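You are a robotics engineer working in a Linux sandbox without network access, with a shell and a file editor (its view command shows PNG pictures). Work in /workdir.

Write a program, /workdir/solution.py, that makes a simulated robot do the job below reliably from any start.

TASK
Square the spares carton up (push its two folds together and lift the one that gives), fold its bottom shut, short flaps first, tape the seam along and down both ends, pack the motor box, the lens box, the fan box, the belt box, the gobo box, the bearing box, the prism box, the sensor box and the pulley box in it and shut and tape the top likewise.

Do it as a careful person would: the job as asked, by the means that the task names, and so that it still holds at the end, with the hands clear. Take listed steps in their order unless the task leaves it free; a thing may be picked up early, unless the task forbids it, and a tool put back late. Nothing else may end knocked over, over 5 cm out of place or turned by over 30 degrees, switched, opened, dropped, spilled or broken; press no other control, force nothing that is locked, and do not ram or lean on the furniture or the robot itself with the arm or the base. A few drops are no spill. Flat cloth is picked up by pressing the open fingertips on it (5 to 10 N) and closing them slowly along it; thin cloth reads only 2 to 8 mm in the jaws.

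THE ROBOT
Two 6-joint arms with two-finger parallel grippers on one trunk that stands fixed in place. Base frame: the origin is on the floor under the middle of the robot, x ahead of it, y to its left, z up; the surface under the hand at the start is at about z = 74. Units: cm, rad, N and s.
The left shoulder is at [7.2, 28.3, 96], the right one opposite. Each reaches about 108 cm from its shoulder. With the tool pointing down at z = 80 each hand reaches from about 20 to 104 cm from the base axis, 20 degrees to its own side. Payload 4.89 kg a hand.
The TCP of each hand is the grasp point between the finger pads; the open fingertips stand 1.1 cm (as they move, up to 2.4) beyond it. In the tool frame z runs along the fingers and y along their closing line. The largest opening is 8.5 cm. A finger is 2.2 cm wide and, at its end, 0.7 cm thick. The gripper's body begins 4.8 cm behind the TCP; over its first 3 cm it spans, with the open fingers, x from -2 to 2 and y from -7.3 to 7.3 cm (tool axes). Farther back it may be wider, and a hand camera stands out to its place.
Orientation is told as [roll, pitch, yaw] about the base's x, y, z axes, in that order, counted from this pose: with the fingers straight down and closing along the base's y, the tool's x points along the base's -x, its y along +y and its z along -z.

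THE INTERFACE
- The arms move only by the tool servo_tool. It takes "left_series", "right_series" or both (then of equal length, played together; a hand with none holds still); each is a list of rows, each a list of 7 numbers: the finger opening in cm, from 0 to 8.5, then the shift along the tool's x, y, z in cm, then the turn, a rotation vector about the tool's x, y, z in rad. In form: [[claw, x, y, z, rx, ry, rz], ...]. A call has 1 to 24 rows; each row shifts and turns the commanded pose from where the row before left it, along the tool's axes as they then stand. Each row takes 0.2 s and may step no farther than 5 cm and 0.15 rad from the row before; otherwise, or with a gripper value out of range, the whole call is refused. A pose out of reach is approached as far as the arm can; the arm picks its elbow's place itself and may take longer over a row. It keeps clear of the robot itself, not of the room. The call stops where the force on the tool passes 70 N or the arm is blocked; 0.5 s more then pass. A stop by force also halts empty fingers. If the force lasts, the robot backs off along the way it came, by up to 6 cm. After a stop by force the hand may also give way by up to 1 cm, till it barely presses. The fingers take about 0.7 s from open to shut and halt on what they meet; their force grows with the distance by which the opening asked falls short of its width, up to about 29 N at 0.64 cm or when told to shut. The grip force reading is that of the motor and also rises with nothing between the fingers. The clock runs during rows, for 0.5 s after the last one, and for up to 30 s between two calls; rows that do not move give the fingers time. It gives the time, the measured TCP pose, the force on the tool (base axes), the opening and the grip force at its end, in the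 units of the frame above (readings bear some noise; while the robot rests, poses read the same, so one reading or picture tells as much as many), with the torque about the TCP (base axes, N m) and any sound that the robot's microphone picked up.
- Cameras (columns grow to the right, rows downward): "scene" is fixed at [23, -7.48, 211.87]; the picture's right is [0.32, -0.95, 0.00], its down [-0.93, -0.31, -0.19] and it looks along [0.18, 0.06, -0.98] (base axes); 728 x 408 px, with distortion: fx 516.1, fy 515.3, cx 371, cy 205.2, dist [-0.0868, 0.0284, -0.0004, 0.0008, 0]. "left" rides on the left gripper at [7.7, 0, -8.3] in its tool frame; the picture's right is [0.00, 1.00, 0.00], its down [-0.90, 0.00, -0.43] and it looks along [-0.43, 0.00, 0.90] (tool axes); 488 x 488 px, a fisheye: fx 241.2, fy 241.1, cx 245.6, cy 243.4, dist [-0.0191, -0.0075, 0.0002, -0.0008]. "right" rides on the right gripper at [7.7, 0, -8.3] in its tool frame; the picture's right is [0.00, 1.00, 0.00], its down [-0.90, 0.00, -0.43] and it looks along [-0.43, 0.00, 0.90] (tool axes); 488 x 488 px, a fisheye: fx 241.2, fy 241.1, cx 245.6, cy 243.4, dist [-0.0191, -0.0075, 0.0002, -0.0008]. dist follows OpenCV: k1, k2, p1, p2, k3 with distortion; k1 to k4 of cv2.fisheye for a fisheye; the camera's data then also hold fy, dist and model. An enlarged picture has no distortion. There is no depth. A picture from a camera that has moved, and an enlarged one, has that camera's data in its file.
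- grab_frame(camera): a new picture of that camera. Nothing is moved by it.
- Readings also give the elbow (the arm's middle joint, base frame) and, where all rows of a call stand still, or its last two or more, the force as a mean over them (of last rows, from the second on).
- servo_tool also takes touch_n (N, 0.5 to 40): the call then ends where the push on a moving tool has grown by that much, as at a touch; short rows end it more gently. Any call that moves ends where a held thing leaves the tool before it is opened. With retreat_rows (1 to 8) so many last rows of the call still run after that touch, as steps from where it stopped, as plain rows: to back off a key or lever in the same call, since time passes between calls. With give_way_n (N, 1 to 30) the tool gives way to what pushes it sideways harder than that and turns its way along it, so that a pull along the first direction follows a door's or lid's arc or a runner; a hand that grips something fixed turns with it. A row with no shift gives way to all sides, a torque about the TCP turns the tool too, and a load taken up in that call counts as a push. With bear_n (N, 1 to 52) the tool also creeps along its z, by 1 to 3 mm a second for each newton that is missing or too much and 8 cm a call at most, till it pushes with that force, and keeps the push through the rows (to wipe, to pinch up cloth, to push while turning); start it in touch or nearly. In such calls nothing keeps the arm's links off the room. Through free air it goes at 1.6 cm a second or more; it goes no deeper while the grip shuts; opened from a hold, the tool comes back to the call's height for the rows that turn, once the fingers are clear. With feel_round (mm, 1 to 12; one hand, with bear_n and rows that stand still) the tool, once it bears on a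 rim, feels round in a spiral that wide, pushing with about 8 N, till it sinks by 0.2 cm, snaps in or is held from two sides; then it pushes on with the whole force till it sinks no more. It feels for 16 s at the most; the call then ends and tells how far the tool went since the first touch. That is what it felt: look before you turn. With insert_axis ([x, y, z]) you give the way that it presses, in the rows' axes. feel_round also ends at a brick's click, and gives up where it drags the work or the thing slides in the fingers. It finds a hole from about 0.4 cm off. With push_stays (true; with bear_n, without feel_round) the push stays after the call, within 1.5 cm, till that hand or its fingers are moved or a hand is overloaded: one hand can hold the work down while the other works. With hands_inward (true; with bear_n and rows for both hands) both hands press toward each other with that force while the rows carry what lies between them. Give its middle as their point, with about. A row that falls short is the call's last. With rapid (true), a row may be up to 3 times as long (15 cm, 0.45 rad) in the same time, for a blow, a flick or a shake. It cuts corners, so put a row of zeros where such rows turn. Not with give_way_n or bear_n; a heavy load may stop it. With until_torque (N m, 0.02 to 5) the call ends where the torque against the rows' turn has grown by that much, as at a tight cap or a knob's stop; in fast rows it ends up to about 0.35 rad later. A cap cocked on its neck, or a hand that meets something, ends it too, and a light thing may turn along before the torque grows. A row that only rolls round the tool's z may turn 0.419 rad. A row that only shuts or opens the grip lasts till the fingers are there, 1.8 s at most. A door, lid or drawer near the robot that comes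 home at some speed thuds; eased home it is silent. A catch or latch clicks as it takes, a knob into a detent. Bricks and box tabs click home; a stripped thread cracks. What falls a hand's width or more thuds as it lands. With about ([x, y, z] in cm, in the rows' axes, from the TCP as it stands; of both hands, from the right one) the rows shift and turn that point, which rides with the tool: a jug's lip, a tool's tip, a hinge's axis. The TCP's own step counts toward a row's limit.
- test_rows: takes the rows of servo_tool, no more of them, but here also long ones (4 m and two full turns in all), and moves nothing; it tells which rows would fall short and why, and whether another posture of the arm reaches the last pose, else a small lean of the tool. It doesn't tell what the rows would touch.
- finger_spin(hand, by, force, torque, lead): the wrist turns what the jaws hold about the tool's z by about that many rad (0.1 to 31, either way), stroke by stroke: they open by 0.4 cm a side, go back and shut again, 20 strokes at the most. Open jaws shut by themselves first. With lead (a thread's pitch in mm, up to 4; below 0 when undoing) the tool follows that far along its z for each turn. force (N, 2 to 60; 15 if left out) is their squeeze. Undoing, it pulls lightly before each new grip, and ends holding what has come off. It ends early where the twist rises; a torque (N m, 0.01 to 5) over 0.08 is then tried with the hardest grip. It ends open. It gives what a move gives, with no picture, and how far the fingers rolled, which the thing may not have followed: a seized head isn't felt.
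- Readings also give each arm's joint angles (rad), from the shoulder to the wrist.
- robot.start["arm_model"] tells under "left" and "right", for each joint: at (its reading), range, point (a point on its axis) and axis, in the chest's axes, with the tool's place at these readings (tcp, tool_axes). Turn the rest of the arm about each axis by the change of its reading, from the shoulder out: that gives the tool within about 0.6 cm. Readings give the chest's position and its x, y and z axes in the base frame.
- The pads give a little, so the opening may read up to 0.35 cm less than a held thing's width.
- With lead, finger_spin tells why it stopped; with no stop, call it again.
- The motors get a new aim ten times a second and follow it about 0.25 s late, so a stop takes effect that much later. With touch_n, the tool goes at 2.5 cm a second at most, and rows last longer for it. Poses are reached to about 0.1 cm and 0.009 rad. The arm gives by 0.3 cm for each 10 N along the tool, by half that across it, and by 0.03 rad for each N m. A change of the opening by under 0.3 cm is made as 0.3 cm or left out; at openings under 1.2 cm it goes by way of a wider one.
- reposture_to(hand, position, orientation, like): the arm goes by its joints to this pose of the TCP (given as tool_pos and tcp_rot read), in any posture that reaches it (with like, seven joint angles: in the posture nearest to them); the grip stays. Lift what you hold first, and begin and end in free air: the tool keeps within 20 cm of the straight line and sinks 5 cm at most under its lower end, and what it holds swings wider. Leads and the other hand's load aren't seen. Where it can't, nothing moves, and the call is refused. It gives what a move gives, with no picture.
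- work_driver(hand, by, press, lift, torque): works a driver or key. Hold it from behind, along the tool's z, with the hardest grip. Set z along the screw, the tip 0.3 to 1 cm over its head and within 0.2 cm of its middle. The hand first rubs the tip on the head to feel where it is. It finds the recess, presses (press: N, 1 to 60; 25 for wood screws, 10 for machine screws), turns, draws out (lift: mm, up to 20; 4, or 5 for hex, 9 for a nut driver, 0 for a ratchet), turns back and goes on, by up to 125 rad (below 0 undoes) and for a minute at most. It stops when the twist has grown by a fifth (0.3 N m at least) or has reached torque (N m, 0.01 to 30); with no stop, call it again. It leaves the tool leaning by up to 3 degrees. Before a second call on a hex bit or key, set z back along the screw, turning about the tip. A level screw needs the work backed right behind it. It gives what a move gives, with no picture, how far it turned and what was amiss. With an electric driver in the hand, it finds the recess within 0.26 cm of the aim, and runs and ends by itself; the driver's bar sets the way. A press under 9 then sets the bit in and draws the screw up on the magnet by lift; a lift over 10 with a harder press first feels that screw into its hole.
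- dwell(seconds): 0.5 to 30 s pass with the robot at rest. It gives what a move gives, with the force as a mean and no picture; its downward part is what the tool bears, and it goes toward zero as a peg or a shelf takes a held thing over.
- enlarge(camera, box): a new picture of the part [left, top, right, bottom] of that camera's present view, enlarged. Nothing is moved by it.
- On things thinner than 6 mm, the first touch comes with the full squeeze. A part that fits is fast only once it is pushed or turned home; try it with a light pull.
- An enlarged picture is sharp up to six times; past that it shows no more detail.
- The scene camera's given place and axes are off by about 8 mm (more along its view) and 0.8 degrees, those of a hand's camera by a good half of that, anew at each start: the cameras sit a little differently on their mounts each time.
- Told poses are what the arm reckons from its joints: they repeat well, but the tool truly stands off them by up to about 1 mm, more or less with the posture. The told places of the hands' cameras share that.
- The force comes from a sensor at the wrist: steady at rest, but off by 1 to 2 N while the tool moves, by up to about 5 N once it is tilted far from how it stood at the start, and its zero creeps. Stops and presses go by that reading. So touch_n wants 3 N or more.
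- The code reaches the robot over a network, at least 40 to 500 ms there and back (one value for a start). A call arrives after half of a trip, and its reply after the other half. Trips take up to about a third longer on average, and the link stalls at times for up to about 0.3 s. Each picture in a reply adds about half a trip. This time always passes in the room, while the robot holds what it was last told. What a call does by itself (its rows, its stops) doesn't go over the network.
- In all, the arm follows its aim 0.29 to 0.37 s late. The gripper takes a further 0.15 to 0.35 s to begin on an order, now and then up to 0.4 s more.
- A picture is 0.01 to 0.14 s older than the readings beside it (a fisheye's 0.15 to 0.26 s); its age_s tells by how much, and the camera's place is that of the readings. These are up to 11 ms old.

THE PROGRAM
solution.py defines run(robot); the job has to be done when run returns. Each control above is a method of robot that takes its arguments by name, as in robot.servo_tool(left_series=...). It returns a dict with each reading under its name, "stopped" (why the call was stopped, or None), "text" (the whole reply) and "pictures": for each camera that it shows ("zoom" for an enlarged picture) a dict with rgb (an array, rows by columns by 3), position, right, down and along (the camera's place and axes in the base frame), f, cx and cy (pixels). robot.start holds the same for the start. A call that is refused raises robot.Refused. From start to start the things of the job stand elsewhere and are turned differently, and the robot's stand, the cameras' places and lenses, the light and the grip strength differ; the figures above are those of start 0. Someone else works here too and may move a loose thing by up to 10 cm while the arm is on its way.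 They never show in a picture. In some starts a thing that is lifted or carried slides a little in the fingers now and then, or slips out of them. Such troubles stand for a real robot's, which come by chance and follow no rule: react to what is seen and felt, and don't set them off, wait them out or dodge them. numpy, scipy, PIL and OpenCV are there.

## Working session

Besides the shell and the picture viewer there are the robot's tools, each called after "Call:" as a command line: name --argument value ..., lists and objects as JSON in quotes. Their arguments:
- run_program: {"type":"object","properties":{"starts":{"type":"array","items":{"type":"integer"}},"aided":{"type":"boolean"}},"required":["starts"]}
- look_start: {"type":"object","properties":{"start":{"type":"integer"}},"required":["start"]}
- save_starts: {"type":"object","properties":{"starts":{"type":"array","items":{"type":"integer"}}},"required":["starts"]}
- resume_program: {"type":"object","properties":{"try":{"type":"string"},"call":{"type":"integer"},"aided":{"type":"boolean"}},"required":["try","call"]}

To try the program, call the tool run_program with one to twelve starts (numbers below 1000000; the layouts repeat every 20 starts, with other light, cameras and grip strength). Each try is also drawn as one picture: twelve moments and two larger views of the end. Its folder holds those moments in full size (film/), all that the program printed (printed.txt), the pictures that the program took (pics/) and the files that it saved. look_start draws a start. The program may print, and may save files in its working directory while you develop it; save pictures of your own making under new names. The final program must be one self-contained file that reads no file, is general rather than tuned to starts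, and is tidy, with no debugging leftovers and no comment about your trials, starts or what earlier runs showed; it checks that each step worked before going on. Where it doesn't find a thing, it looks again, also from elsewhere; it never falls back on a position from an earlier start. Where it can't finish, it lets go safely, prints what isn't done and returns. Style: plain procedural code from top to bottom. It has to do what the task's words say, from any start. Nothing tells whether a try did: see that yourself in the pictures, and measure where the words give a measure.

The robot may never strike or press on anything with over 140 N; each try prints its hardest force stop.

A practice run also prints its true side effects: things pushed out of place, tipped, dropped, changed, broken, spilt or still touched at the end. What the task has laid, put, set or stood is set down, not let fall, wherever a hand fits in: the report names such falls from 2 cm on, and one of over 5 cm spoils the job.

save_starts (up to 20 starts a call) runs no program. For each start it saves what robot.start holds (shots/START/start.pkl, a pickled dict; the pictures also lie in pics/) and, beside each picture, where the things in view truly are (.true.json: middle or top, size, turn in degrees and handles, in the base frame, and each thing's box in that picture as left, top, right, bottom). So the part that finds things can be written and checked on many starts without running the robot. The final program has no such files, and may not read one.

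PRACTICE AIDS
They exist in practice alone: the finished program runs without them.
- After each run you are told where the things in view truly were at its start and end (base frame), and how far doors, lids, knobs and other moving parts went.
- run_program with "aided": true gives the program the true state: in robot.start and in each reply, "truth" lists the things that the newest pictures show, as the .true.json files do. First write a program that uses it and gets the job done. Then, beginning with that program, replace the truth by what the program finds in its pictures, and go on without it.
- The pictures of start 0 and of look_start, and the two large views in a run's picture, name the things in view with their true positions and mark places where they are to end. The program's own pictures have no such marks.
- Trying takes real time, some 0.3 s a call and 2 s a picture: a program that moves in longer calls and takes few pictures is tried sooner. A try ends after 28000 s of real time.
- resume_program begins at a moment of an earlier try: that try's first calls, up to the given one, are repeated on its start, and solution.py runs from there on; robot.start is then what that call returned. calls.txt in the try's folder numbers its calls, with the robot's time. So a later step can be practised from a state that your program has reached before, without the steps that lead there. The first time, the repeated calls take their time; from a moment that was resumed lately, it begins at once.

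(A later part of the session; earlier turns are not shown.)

View /tmp/m.png

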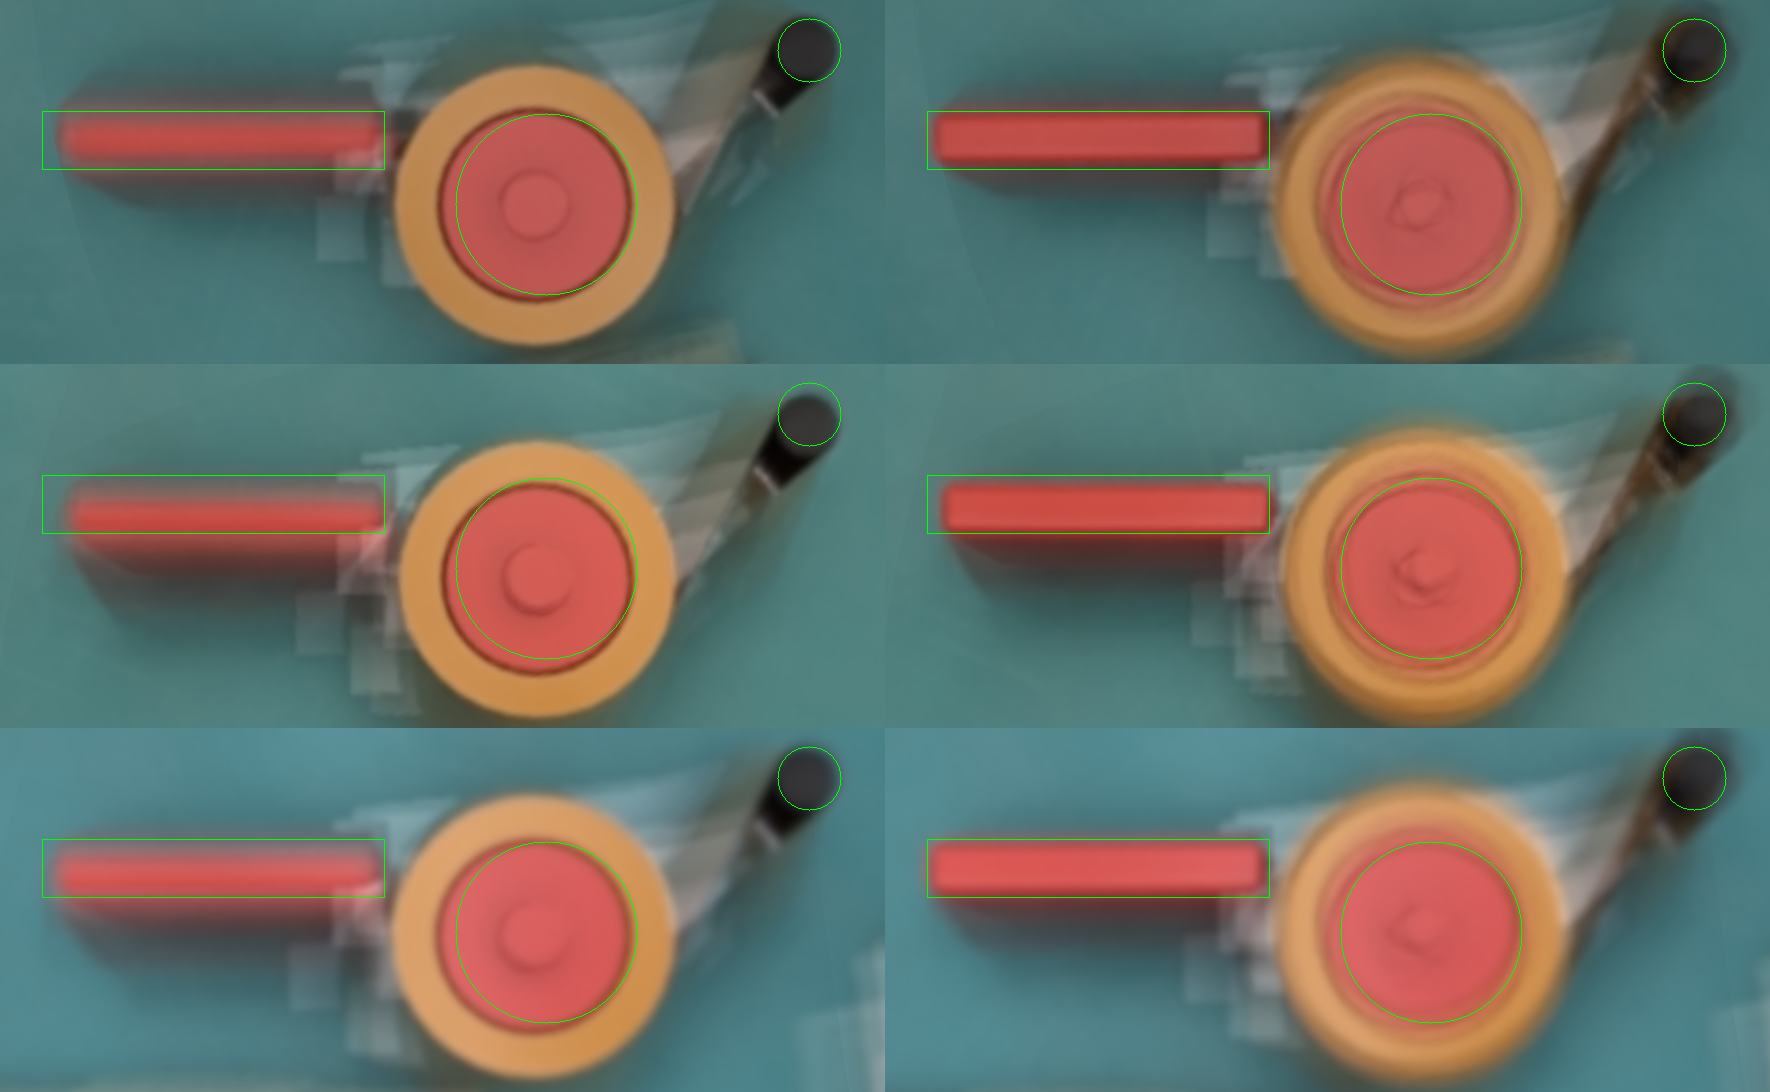

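```bash
cd /workdir/dev; ls; cat p1.py
```

```text
cam.py
dbg.py
e1.py
e10.py
e11.py
e12.py
e13.py
e2.py
e3.py
e4.py
e5.py
e6.py
e7.py
e8.py
e9.py
fl0.py
gun0.py
kin.py
lay.py
lib0.py
mk.sh
model0.py
mont.py
o1.py
o2.py
o3.py
o4.py
off.py
ov.py
p1.py
p2.py
sq0.py
tp0.py
"""Squares up, tapes, packs and seals the spares carton with two arms."""
import cv2
import numpy as np
from scipy.optimize import least_squares, linear_sum_assignment
from scipy.spatial.transform import Rotation

HANDS = ('left', 'right')
UP = np.array([0.0, 0.0, 1.0])
DOWN = np.diag([-1.0, 1.0, -1.0])        # tool axes with the fingers straight down
S = {}                                   # the robot, its last reading and what is known of the scene

# The carton, in cm: inner length and width, the walls' height, the flaps' depth, the card's thickness.
LENGTH, WIDTH, WALL, FLAP, CARD = 22.0, 15.0, 9.6, 7.5, 0.35
FLAT_LENGTH, TUBE = LENGTH + WIDTH, WALL + 2 * FLAP

# The boxes in the order of packing: size and colour.
BOXES = {
    'motor': ((4.6, 4.6, 3.6), (45, 45, 47)),
    'lens': ((4.2, 4.2, 3.2), (225, 225, 222)),
    'fan': ((4.5, 4.5, 2.4), (50, 100, 190)),
    'belt': ((4.0, 5.2, 2.2), (230, 200, 55)),
    'gobo': ((3.8, 3.8, 2.0), (125, 75, 170)),
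    'bearing': ((3.4, 3.4, 2.8), (195, 48, 45)),
    'prism': ((4.0, 4.0, 3.0), (60, 145, 78)),
    'sensor': ((3.2, 5.0, 2.0), (230, 130, 45)),
    'pulley': ((3.2, 3.2, 2.6), (140, 143, 148)),
}

# The tape gun's own frame has x toward its nose and y toward its roll.
HUB = np.array([4.0, 0.85, 5.8])


class Trouble(Exception):
    """A step did not work and cannot be repaired."""


# ---------------------------------------------------------------- geometry

def vec(*v):
    return np.array(v, float)


def unit(v):
    return np.asarray(v, float) / np.linalg.norm(v)


def rot(axis, deg):
    return Rotation.from_rotvec(unit(axis) * np.radians(deg)).as_matrix()


def wrap(deg, period=360.0):
    return (deg + period / 2) % period - period / 2


def axes(yaw):
    """The level directions along and across a heading."""
    R = rot(UP, yaw)
    return R[:, 0], R[:, 1]


def down(yaw):
    return rot(UP, yaw) @ DOWN


def leaning(out, deg):
    """Tool axes with the camera side facing `out` and the hand leaning that way."""
    t = np.radians(deg)
    z = -out * np.sin(t) - UP * np.cos(t)
    x = out * np.cos(t) - UP * np.sin(t)
    return np.column_stack([x, np.cross(z, x), z])


def turn_between(a, b):
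    return Rotation.from_matrix(a.T @ b).as_rotvec()


def above(p, height):
    """The point at that height over the table, over p."""
    return vec(p[0], p[1], S['table'] + height)


def tip_reach(gap):
    """How far the fingertips stand beyond the TCP at an opening."""
    return float(np.interp(gap, [0, 2, 4, 6, 8.5], [2.4, 2.35, 2.2, 1.85, 1.1]))


# ---------------------------------------------------------------- moving

def call(name, **args):
    reply = getattr(S['robot'], name)(**args)
    if 'left_tool_pos' in reply:
        S['reading'] = reply
    S['heard'] += str(reply.get('heard') or '')
    S['moved'] = name in ('servo_tool', 'reposture_to')
    return reply


def pose(hand):
    r = S['reading']
    return vec(*r[hand + '_tool_pos']), Rotation.from_euler('xyz', r[hand + '_tcp_rot']).as_matrix() @ DOWN


def force(hand):
    return vec(*S['reading'][hand + '_wrist_force'])


def gap(hand):
    return S['reading'][hand + '_finger_gap']


def rest(seconds=0.5):
    call('dwell', seconds=seconds)


def move(left=None, right=None, step=4.0, turn=0.14, **options):
    """Drives the hands together through waypoints (position, axes[, opening]).

    Returns why the move ended early, or None."""
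    ways = {h: [w] if isinstance(w, tuple) else w for h, w in zip(HANDS, (left, right)) if w is not None}
    path = {h: [S['aim'][h] + (S['opening'][h],)] for h in ways}
    for i in range(max(map(len, ways.values()))):
        legs = {h: (path[h][-1], w[min(i, len(w) - 1)]) for h, w in ways.items()}
        n = int(np.ceil(max(max(np.linalg.norm(b[0] - a[0]) / step, np.linalg.norm(turn_between(a[1], b[1])) / turn, 1)
                            for a, b in legs.values())))
        for h, (a, b) in legs.items():
            spin = turn_between(a[1], b[1])
            path[h] += [(a[0] + (b[0] - a[0]) * t, a[1] @ Rotation.from_rotvec(spin * t).as_matrix(),
                         b[2] if len(b) > 2 else a[2]) for t in np.arange(1, n + 1) / n]
    for i in range(0, len(path[h]) - 1, 24):
        series = {}
        for h in ways:
            part = path[h][i:i + 25]
            series[h + '_series'] = [[float(v) for v in (b[2], *a[1].T @ (b[0] - a[0]), *turn_between(a[1], b[1]))]
                                     for a, b in zip(part, part[1:])]
            S['aim'][h], S['opening'][h] = part[-1][:2], part[-1][2]
        why = call('servo_tool', **series, **options)['stopped']
        for h in ways:
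            p, R = pose(h)
            slack = 1 + np.linalg.norm(force(h)) / 15
            short = (np.linalg.norm(p - S['aim'][h][0]) > 0.7 * slack
                     or np.linalg.norm(turn_between(R, S['aim'][h][1])) > 0.05 * slack)
            if why or short or 'bear_n' in options:
                S['aim'][h] = (p, R)
            if short and 'bear_n' not in options:
                why = why or 'the %s hand fell short' % h
        if why:
            return why
    return None


def go(left=None, right=None, **options):
    """A move that has to arrive."""
    why = move(left, right, **options)
    if why:
        raise Trouble('a move was stopped: ' + why)


def shifted(hand, by):
    p, R = S['aim'][hand]
    return p + by, R


def grip(hand, opening):
    move(**{hand: S['aim'][hand] + (opening,)})
```

```bash
cd /workdir/dev; cat p2.py; cat dbg.py; cat o3.py; cat ov.py
```

```text
# ---------------------------------------------------------------- cameras

LENS = vec(7.7, 0, -8.3)                 # a hand's camera in its tool frame
CLEAR_ROWS = 0.58                        # the share of a hand's picture above its fingers
MAP_MIDDLE, MAP_PER_CM = vec(55, -15), 3
MAP = np.stack(np.meshgrid(np.arange(-40, 40, 1 / MAP_PER_CM), np.arange(-65, 65, 1 / MAP_PER_CM), [0.0],
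                           indexing='ij'), -1)[:, :, 0]


def corrected(picture, error):
    """The picture with its camera shifted and turned in the camera's own axes."""
    C = np.column_stack([picture['right'], picture['down'], picture['along']])
    turned = C @ Rotation.from_rotvec(np.radians(error[3:])).as_matrix()
    return dict(picture, position=picture['position'] + C @ error[:3],
                right=turned[:, 0], down=turned[:, 1], along=turned[:, 2])


def project(picture, points):
    d = np.asarray(points, float) - picture['position']
    x, y, z = d @ picture['right'], d @ picture['down'], d @ picture['along']
    r = np.hypot(x, y) + 1e-9
    t = np.arctan2(r, z)
    s = t * np.polyval([*picture['dist'][::-1], 1], np.minimum(t * t, 1.5)) / r
    return np.stack([picture['cx'] + picture['f'] * x * s, picture['cy'] + picture['fy'] * y * s], -1)


def rays(picture, pixels):
    u, v = (pixels[..., 0] - picture['cx']) / picture['f'], (pixels[..., 1] - picture['cy']) / picture['fy']
    t = r = np.hypot(u, v) + 1e-9
    for _ in range(6):
        t = r / np.polyval([*picture['dist'][::-1], 1], t * t)
    local = np.stack([u / r * np.sin(t), v / r * np.sin(t), np.cos(t)], -1)
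    return local @ np.array([picture['right'], picture['down'], picture['along']])


def in_view(picture, pixels):
    rows, cols = picture['rgb'].shape[:2]
    return ((np.hypot(pixels[..., 0] - cols / 2, pixels[..., 1] - rows / 2) < 0.47 * cols)
            & (pixels[..., 1] < CLEAR_ROWS * rows))


def sample(image, pixels):
    """The image's values at any array of pixel positions."""
    flat = pixels.reshape(-1, 2).astype(np.float32)
    padded = np.resize(flat, (-(-len(flat) // 1000), 1000, 2))
    values = cv2.remap(image, padded, None, cv2.INTER_LINEAR, borderMode=cv2.BORDER_REPLICATE)
    return values.reshape(-1, *image.shape[2:])[:len(flat)].reshape(*pixels.shape[:-1], *image.shape[2:])


def level_grid(centre, half, per_cm):
    """Points of a level square; rows run along x and columns along y."""
    k = np.arange(-half * per_cm, half * per_cm + 1) / per_cm
    return centre + np.stack([*np.meshgrid(k, k, indexing='ij'), np.zeros((len(k), len(k)))], -1)


def mount_error(pictures, centre):
    """The camera's error on its mount, from marks that several views share."""
    grid = level_grid(centre, 32, 8)
    sift = cv2.SIFT_create(nfeatures=1200, contrastThreshold=0.012)
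    marks = []
    for p in pictures:
        pixels = project(p, grid)
        grey = cv2.cvtColor(sample(p['rgb'], pixels), cv2.COLOR_RGB2GRAY)
        keys, codes = sift.detectAndCompute(grey, in_view(p, pixels).astype(np.uint8))
        at = sample(grid.astype(np.float32), np.array([k.pt for k in keys]) - 0.25)
        marks.append((at, project(p, at), codes))
    pairs = []
    for i in range(len(pictures)):
        for j in range(i):
            (a, pa, ca), (b, pb, cb) = marks[i], marks[j]
            near = np.linalg.norm(a[:, None] - b, axis=-1) < 7
            unlike = np.where(near, (ca ** 2).sum(1)[:, None] + (cb ** 2).sum(1) - 2 * ca @ cb.T, 1e6)
            best = unlike.argmin(1)
            two = np.sort(unlike, axis=1)[:, :2]
            sure = (two[:, 0] < np.minimum(0.55 * two[:, 1], 6e4)) & (unlike.argmin(0)[best] == np.arange(len(a)))
            pairs.append((i, j, pa[sure], pb[best[sure]]))

    def misses(error):
        views = [corrected(p, error) for p in pictures]
        out = []
        for i, j, pa, pb in pairs:
            normal = np.cross(rays(views[i], pa), rays(views[j], pb))
            out.append(normal @ (views[i]['position'] - views[j]['position']) / np.linalg.norm(normal, axis=1))
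        return np.concatenate(out)

    error = np.zeros(6)
    for scale in (0.5, 0.15, 0.06):
        error = least_squares(lambda e: np.r_[misses(e), np.repeat(0.04 * e, 12)], error, loss='cauchy', f_scale=scale).x
    return error, int((np.abs(misses(error)) < 0.1).sum())


def tones(rgb):
    """Log ratios red/green and blue/green, which shadows hardly change."""
    logs = np.log(np.asarray(rgb, np.float32) + 8)
    return logs[..., [0, 2]] - logs[..., 1:2]


def ramp(values, zero, one):
    return np.clip((values - zero) / (one - zero), 0, 1).astype(np.float32)


def prepared(picture, hand):
    """The picture with its true pose and with maps of bare table, cardboard and red."""
    smooth = cv2.GaussianBlur(picture['rgb'].astype(np.float32), (0, 0), 0.6)
    red, blue = np.moveaxis(tones(smooth), -1, 0)
    table_red, table_blue = S['table tone'][hand]
    blue = blue - table_blue
    return dict(corrected(picture, S['mount'][hand]), smooth=smooth,
                bare=ramp(red / table_red, 0.4, 0.7) * ramp(np.abs(blue), 0.17, 0.09),
                card=ramp(red - blue, 0.6 * table_red + 0.05, 0.3),
                red=ramp(red + blue, 0.15, 0.55))


def photo(hand):
    if S['moved']:
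        rest()
    return call('grab_frame', camera=hand)['pictures'][hand]


def view(hand):
    return prepared(photo(hand), hand)


def viewpoint(at, yaw, lean, distance):
    """The hand's pose that has its camera that far from a point and the point clear of the fingers."""
    R = leaning(-axes(yaw)[0], lean)
    return at - R[:, 2] * distance - R @ LENS, R


# ---------------------------------------------------------------- finding things

def placed(points, poses):
    """Points of a thing's own frame (z over the table) for each of its poses (x, y, yaw)."""
    poses = np.asarray(poses, float)[..., None, :]
    c, s = np.cos(np.radians(poses[..., 2])), np.sin(np.radians(poses[..., 2]))
    x, y, z = np.asarray(points, float).T
    return np.stack([poses[..., 0] + c * x - s * y, poses[..., 1] + s * x + c * y, S['table'] + z + 0 * c], -1)


def own_frame(points, at):
    """The inverse of `placed`, for one pose."""
    return (points - above(at, 0)) @ rot(UP, at[2])


def fit(views, layer, outlines, guess, reach, swing, coarsest=2.0):
    """The pose whose outlines best part a map's inside from its outside, and that contrast.

    Each view has an outline of points and outward normals in the thing's own frame."""
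    radius = max(np.linalg.norm(points[:, :2], axis=1).max() for points, _ in outlines)
    step, best = min(coarsest, reach / 3), np.array(guess, float)
    while True:
        turn = min(np.degrees(step / radius), swing / 2)
        moves = np.arange(-round(reach / step), round(reach / step) + 1) * step
        turns = np.arange(-round(swing / turn), round(swing / turn) + 1) * turn
        poses = best + np.stack(np.meshgrid(moves, moves, turns), -1).reshape(-1, 3)
        total, count = 0, 0
        for v, (points, normals) in zip(views, outlines):
            inner, outer = (project(v, placed(points + side * max(0.75 * step, 0.18) * normals, poses)) for side in (-1, 1))
            contrast = sample(v[layer], inner) - sample(v[layer], outer)
            if contrast.ndim == 3:
                contrast = np.tanh(np.linalg.norm(contrast, axis=-1) / 60)
            seen = in_view(v, inner) & in_view(v, outer)
            total, count = total + (contrast * seen).sum(1), count + seen.sum(1)
        scores = total / np.maximum(count, max(0.6 * count.max(), 1))
        best = poses[scores.argmax()]
        if step < 0.07:
            return best, float(scores.max())
        reach, swing, step = 1.5 * step, 1.5 * turn, step / 2


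def edge(a, b, normal, count):
    t = np.linspace(0.08, 0.92, count)[:, None]
    return vec(*a) * (1 - t) + vec(*b) * t, np.tile(unit(normal), (count, 1))


def joined(edges):
    return tuple(np.concatenate(part) for part in zip(*edges))


def rectangle(length, width, z, count=6):
    x, y = length / 2, width / 2
    return joined([edge((s * x, -y, z), (s * x, y, z), (s, 0, 0), count) for s in (-1, 1)]
                  + [edge((-x, s * y, z), (x, s * y, z), (0, s, 0), count) for s in (-1, 1)])


def silhouette(v, at, corners, count=7):
    """The outline of a block's eight corners (indexed [x][y][z]) as a view shows it."""
    eye, middle = own_frame(v['position'], at), corners.mean((0, 1, 2))
    edges = []
    for axis in range(3):
        for a, b in np.moveaxis(corners, axis, 2).reshape(4, 2, 3):
            normal = unit(np.cross(b - a, a - eye))
            normal *= np.sign(normal @ (a - middle))
            if ((corners - a) @ normal).max() < 1e-3:
                edges.append(edge(a, b, normal, count))
    return joined(edges)


def block(length, width, low, high, shift=0.0):
    return np.array([[[(x, y + shift, z) for z in (low, high)] for y in (-width / 2, width / 2)]
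                     for x in (-length / 2, length / 2)])


def find_flat(views, guess, reach, swing):
    """The flat carton's middle, headed toward the end where its long wall lies on top."""
    at, _ = fit(views[:2], 'card', [rectangle(FLAT_LENGTH, TUBE, 0.8)] * 2, guess, reach, swing)
    corners = block(FLAT_LENGTH, TUBE, 0.0, 1.0)
    at, score = fit(views, 'card', [silhouette(v, at, corners) for v in views], at, 1.2, 4)
    if score < 0.4:
        return None
    darkness = []
    for side in (-1, 1):
        slots = np.array([(side * 3.5 + dx, y, 1.0) for y in (-11, -9, -7, 7, 9, 11) for dx in np.linspace(-1, 1, 17)])
        pixels = [project(v, placed(slots, at)).reshape(6, 17, 2) for v in views]
        lines = np.concatenate([sample(v['smooth'], p)[..., 0][in_view(v, p).all(1)] for v, p in zip(views, pixels)])
        darkness.append(np.mean(1 - lines.min(1) / lines.max(1)))
    return vec(at[0], at[1], wrap(at[2] + 180 * np.argmax(darkness)))


def find_gun(views, guess, reach, swing):
    """The pose of the tape gun as it lies on its side, from its red hub and handle."""
    round_it = np.array([axes(a)[0] for a in range(0, 360, 24)])
    outline = joined([(HUB + 3.8 * round_it, round_it)]
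                     + [edge((-15.3, -1.6 + 1.1 * s, 3.9), (-3, -1.6 + 1.1 * s, 3.9), (0, s, 0), 8) for s in (-1, 1)])
    at, _ = fit(views[:1], 'red', [outline], guess, reach, swing, 1.3)
    at, score = fit(views, 'red', [outline] * len(views), at, 1.2, 6)
    return at if score > 0.35 else None


def table_map(views):
    """For each cell of the map, whether some view shows bare table there, and how many views hold it."""
    cells = above(MAP_MIDDLE, 0.8) + MAP
    bare, seen = np.zeros((2, *MAP.shape[:2]), int)
    for v in views:
        pixels, d = project(v, cells), cells - v['position']
        good = in_view(v, pixels) & (np.hypot(d[..., 0], d[..., 1]) < -1.5 * d[..., 2])
        bare += good & (sample(v['bare'], pixels) > 0.6)
        seen += good
    return bare > 0.2 * seen, seen


def room(mask):
    """The distance in cm from each cell to the edge of a mask."""
    return cv2.distanceTransform(mask.astype(np.uint8), cv2.DIST_L2, 5) / MAP_PER_CM


def under(at, length, width):
    """The map's cells under a rectangle."""
    local = np.abs(own_frame(above(MAP_MIDDLE, 0) + MAP, at))
    return (local[..., 0] < length / 2) & (local[..., 1] < width / 2)


def colour_at(views, points):
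    """The mean colour of the points in the views that have the least glare there."""
    colours = np.array([np.median(sample(v['smooth'], p), axis=0)
                        for v in views for p in [project(v, points)] if in_view(v, p).all()])
    if not len(colours):
        return None
    return colours[np.argsort(colours.min(1))[:(len(colours) + 1) // 2]].mean(0)


def colour_gap(colour, name):
    """How far a colour is from a box's, under some light and glare."""
    light, glare = np.meshgrid(np.geomspace(0.5, 2, 15), np.linspace(0, 0.15, 7))
    tried = 255 * np.minimum(light[..., None] * ((vec(*BOXES[name][1]) / 255) ** 2.2 + glare[..., None]), 1) ** (1 / 2.2)
    return float((np.linalg.norm(tried - colour, axis=-1) + 80 * glare + 12 * np.abs(np.log(light))).min())


def find_boxes(views, names, hidden):
    """Where the named boxes stand on the table, outside the hidden cells: name -> (pose, size)."""
    bare, seen = table_map(views)
    taken = ~bare & ~hidden
    depth = room(taken)
    wide = room(depth < 4.2) < 5.5
    depth[wide | (seen < 1)] = 0
    spots = []
    while depth.max() > 1.1 and len(spots) < 20:
        cell = np.unravel_index(depth.argmax(), depth.shape)
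        centre, radius = above(MAP_MIDDLE, 2.4) + MAP[cell], depth[cell]
        depth[np.linalg.norm(MAP - MAP[cell], axis=-1) < radius + 1.4] = 0
        colour = colour_at(views, level_grid(centre, 1.2, 2.5).reshape(-1, 3))
        if colour is not None:
            spots.append((centre, radius, colour))
    if not spots:
        return {}
    cost = np.array([[colour_gap(colour, n) + 25 * abs(radius - 0.15 - min(BOXES[n][0][:2]) / 2)
                      for _, radius, colour in spots] for n in names])
    found = {}
    for i, j in zip(*linear_sum_assignment(np.minimum(cost, 110))):
        steepest = sorted(views, key=lambda v: unit(spots[j][0] - v['position'])[2])
        close = [v for v in steepest if in_view(v, project(v, spots[j][0]))][:3]
        box = fit_box(close, names[i], spots[j][0], 1.0)
        if cost[i, j] < 110 and box:
            found[names[i]] = box
    return found


def fit_box(views, name, near, reach, base=0.0):
    """A box's pose and its size as it stands, from the edges of its upper face."""
    w, d, h = BOXES[name][0]
    fits = [(*fit(views, 'smooth', [rectangle(size[0], size[1], base + size[2])] * len(views),
                  vec(near[0], near[1], 0), reach, 45 if size[0] == size[1] else 90, 0.4), size)
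            for size in sorted({(w, d, h), (w, h, d), (d, h, w)})]
    at, score, size = max(fits, key=lambda f: f[1] + 0.08 * (f[2] == (w, d, h)))
    return (at, size) if score > 0.5 else None

# ======== dev only
import pickle, builtins, traceback, warnings, time
warnings.filterwarnings('ignore')
np.set_printoptions(precision=2, suppress=True, linewidth=170)
D = dict(n=0, T={}, pics=0, verbose=False)
def log(*a):
    with open('log.txt', 'a') as f: builtins.print(*a, file=f)
_call = call
def call(name, **args):
    D['n'] += 1
    try: r = _call(name, **args)
    except Exception as e:
        log('#%d %s REFUSED %s' % (D['n'], name, e)); raise
    if r.get('truth'):
        D['last'] = {t['name']: t for t in r['truth']}; D['T'].update(D['last'])
    for k, p in (r.get('pictures') or {}).items():
        pickle.dump(dict(p, truth=D.get('last'), cam=args.get('camera'), reading={a: b for a, b in S['reading'].items() if a not in ('pictures', 'truth', 'text', 'arm_model')}), open('q%03d.pkl' % D['n'], 'wb'))
    extra = [l[:200] for l in r['text'].split('\n') if l and l.split(':')[0] not in r and name in ('servo_tool', 'reposture_to')]
    if D['verbose'] and name not in ('grab_frame', 'enlarge') or extra or (r.get('stopped') and 'touch_n' not in args) or (r.get('heard') or 'rip') != 'rip':
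        st(name[:5], *extra)
    return r
def st(tag='', *more):
    r = S['reading']
    log('#%d %s t%.0f' % (D['n'], tag, r['time']), 'L', pose('left')[0].round(1), force('left').round(1), gap('left'), 'R', pose('right')[0].round(1), force('right').round(1), gap('right'), (r['stopped'] or '')[:90], r.get('heard') or '', *more)
def shot(name, cam='scene', box=None):
    r = call('grab_frame', camera=cam) if box is None else call('enlarge', camera=cam, box=box)
    p = next(iter(r['pictures'].values())); cv2.imwrite('v_%s.png' % name, p['rgb'][..., ::-1])
    T = D.get('last', {}); c = T.get('spares carton', {})
    log('   ', name, '#%d' % D['n'], c.get('centre'), c.get('yaw'), c.get('tilt'), 'in', T.get('spares carton inside', {}).get('top'), T.get('spares carton inside', {}).get('yaw'),
        ' '.join('%s=%.1f' % (''.join(w[0] for w in n.split()[2:]), t['now']) for n, t in sorted(T.items()) if 'now' in t))
    return p
def dev_init(robot, n0=0):
    S.update(robot=robot, heard='', moved=False, table=74.0, reading=robot.start)
    D['n'] = n0
    if 'left_tool_pos' not in robot.start: rest()
    r = S['reading']
    S['aim'] = {h: pose(h) for h in HANDS}
    S['opening'] = {h: 0 if r[h + '_grasp_force'] > 10 and gap(h) < 3 else min(8.5, gap(h)) for h in HANDS}
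    for t in robot.start.get('truth') or []: D['T'][t['name']] = t
exec(open('ov.py').read())
import json
ims=[]
for run in ['040_start%d'%s for s in (27,31,36,29)]+['039_start5','039_start17']:
    V,T=survey_views(run); print(run,S['table tone'])
    t=time.time(); both=[V['left'][0],V['right'][0]]+V['left'][1:]+V['right'][1:]
    f=find_flat(both,vec(50,-20,-60),24,90); t1=time.time()
    w=T['spares carton back wall']['centre']; ya=T['spares carton inside']['yaw']; tr=vec(*w)-axes(ya)[0]*7.5
    g=find_gun(V['right'],vec(54,-55,0),20,60); t2=time.time(); G=T['red tape gun']
    print('  flat',f-vec(tr[0],tr[1],ya),'gun',g if g is None else g-vec(*G['centre'][:2],G['yaw']),'%.1f %.1f'%(t1-t,t2-t1))
    B=find_boxes(both,list(BOXES),under(f,38,25.6)); 
    print('  ',' '.join('%s %s%s'%(n[:3],np.r_[a[:2]-T[n+' box']['centre'][:2],wrap(a[2]-T[n+' box']['yaw'],90)].round(1),'' if sz==BOXES[n][0] else 'SIDE') for n,(a,sz) in B.items()),len(B),'%.1f'%(time.time()-t2))
    print('  ',[ (n[:3],*colour_at(V['left'],level_grid(vec(*T[n+' box']['centre'])+UP*BOXES[n][0][2]/2,1.2,2.5).reshape(-1,3)).astype(int).tolist()) for n in BOXES])
    bare,seen=table_map(both); v=V['right'][0]
    ims+=[cv2.resize(np.dstack([bare*255,seen*18,bare*255]).astype(np.uint8)[::-1,::-1],(488,300)),v['rgb'][:300],(np.dstack([v['red'],v['card'],v['bare']])*255).astype(np.uint8)[:300]]
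save(cv2.resize(tile(ims,6),None,fx=.66,fy=.66,interpolation=cv2.INTER_AREA))
import pickle,glob,sys,time
for f in ('p1.py','p2.py'): exec(open('/workdir/dev/'+f).read())
np.set_printoptions(precision=2, suppress=True, linewidth=170)
S['table']=74.0
def pics(run,cam=None):
    d=sorted(glob.glob('/workdir/runs/'+run+'*'))[-1]
    P=[dict(pickle.load(open(f,'rb')),n=int(f[-7:-4])) for f in sorted(glob.glob(d+'/q*.pkl'))]
    return [p for p in P if cam is None or p['cam']==cam]
def save(im,f='/tmp/m.png'): cv2.imwrite(f,np.ascontiguousarray(im[...,::-1]))
def tile(ims,cols):
    h=max(i.shape[0] for i in ims); w=max(i.shape[1] for i in ims); W=np.zeros((h*-(-len(ims)//cols),w*cols,3),np.uint8)
    for k,i in enumerate(ims): W[k//cols*h:k//cols*h+i.shape[0],k%cols*w:k%cols*w+i.shape[1]]=i if i.ndim==3 else i[...,None]
    return W
def survey_views(run):
    S['mount']={}; S['table tone']={}; V={}; T={}
    for h,c in (('left',(52,10,75)),('right',(52,-40,75))):
        P=pics(run,h)[:7]; S['mount'][h]=mount_error(P,vec(*c))[0]
        S['table tone'][h]=np.median(tones(sample(P[0]['rgb'],project(P[0],level_grid(vec(52,22 if h=='left' else -62,74),16,1)))).reshape(-1,2),axis=0)
        V[h]=[prepared(p,h) for p in P]
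        for p in P: T.update(p['truth'])
    return V,T
```

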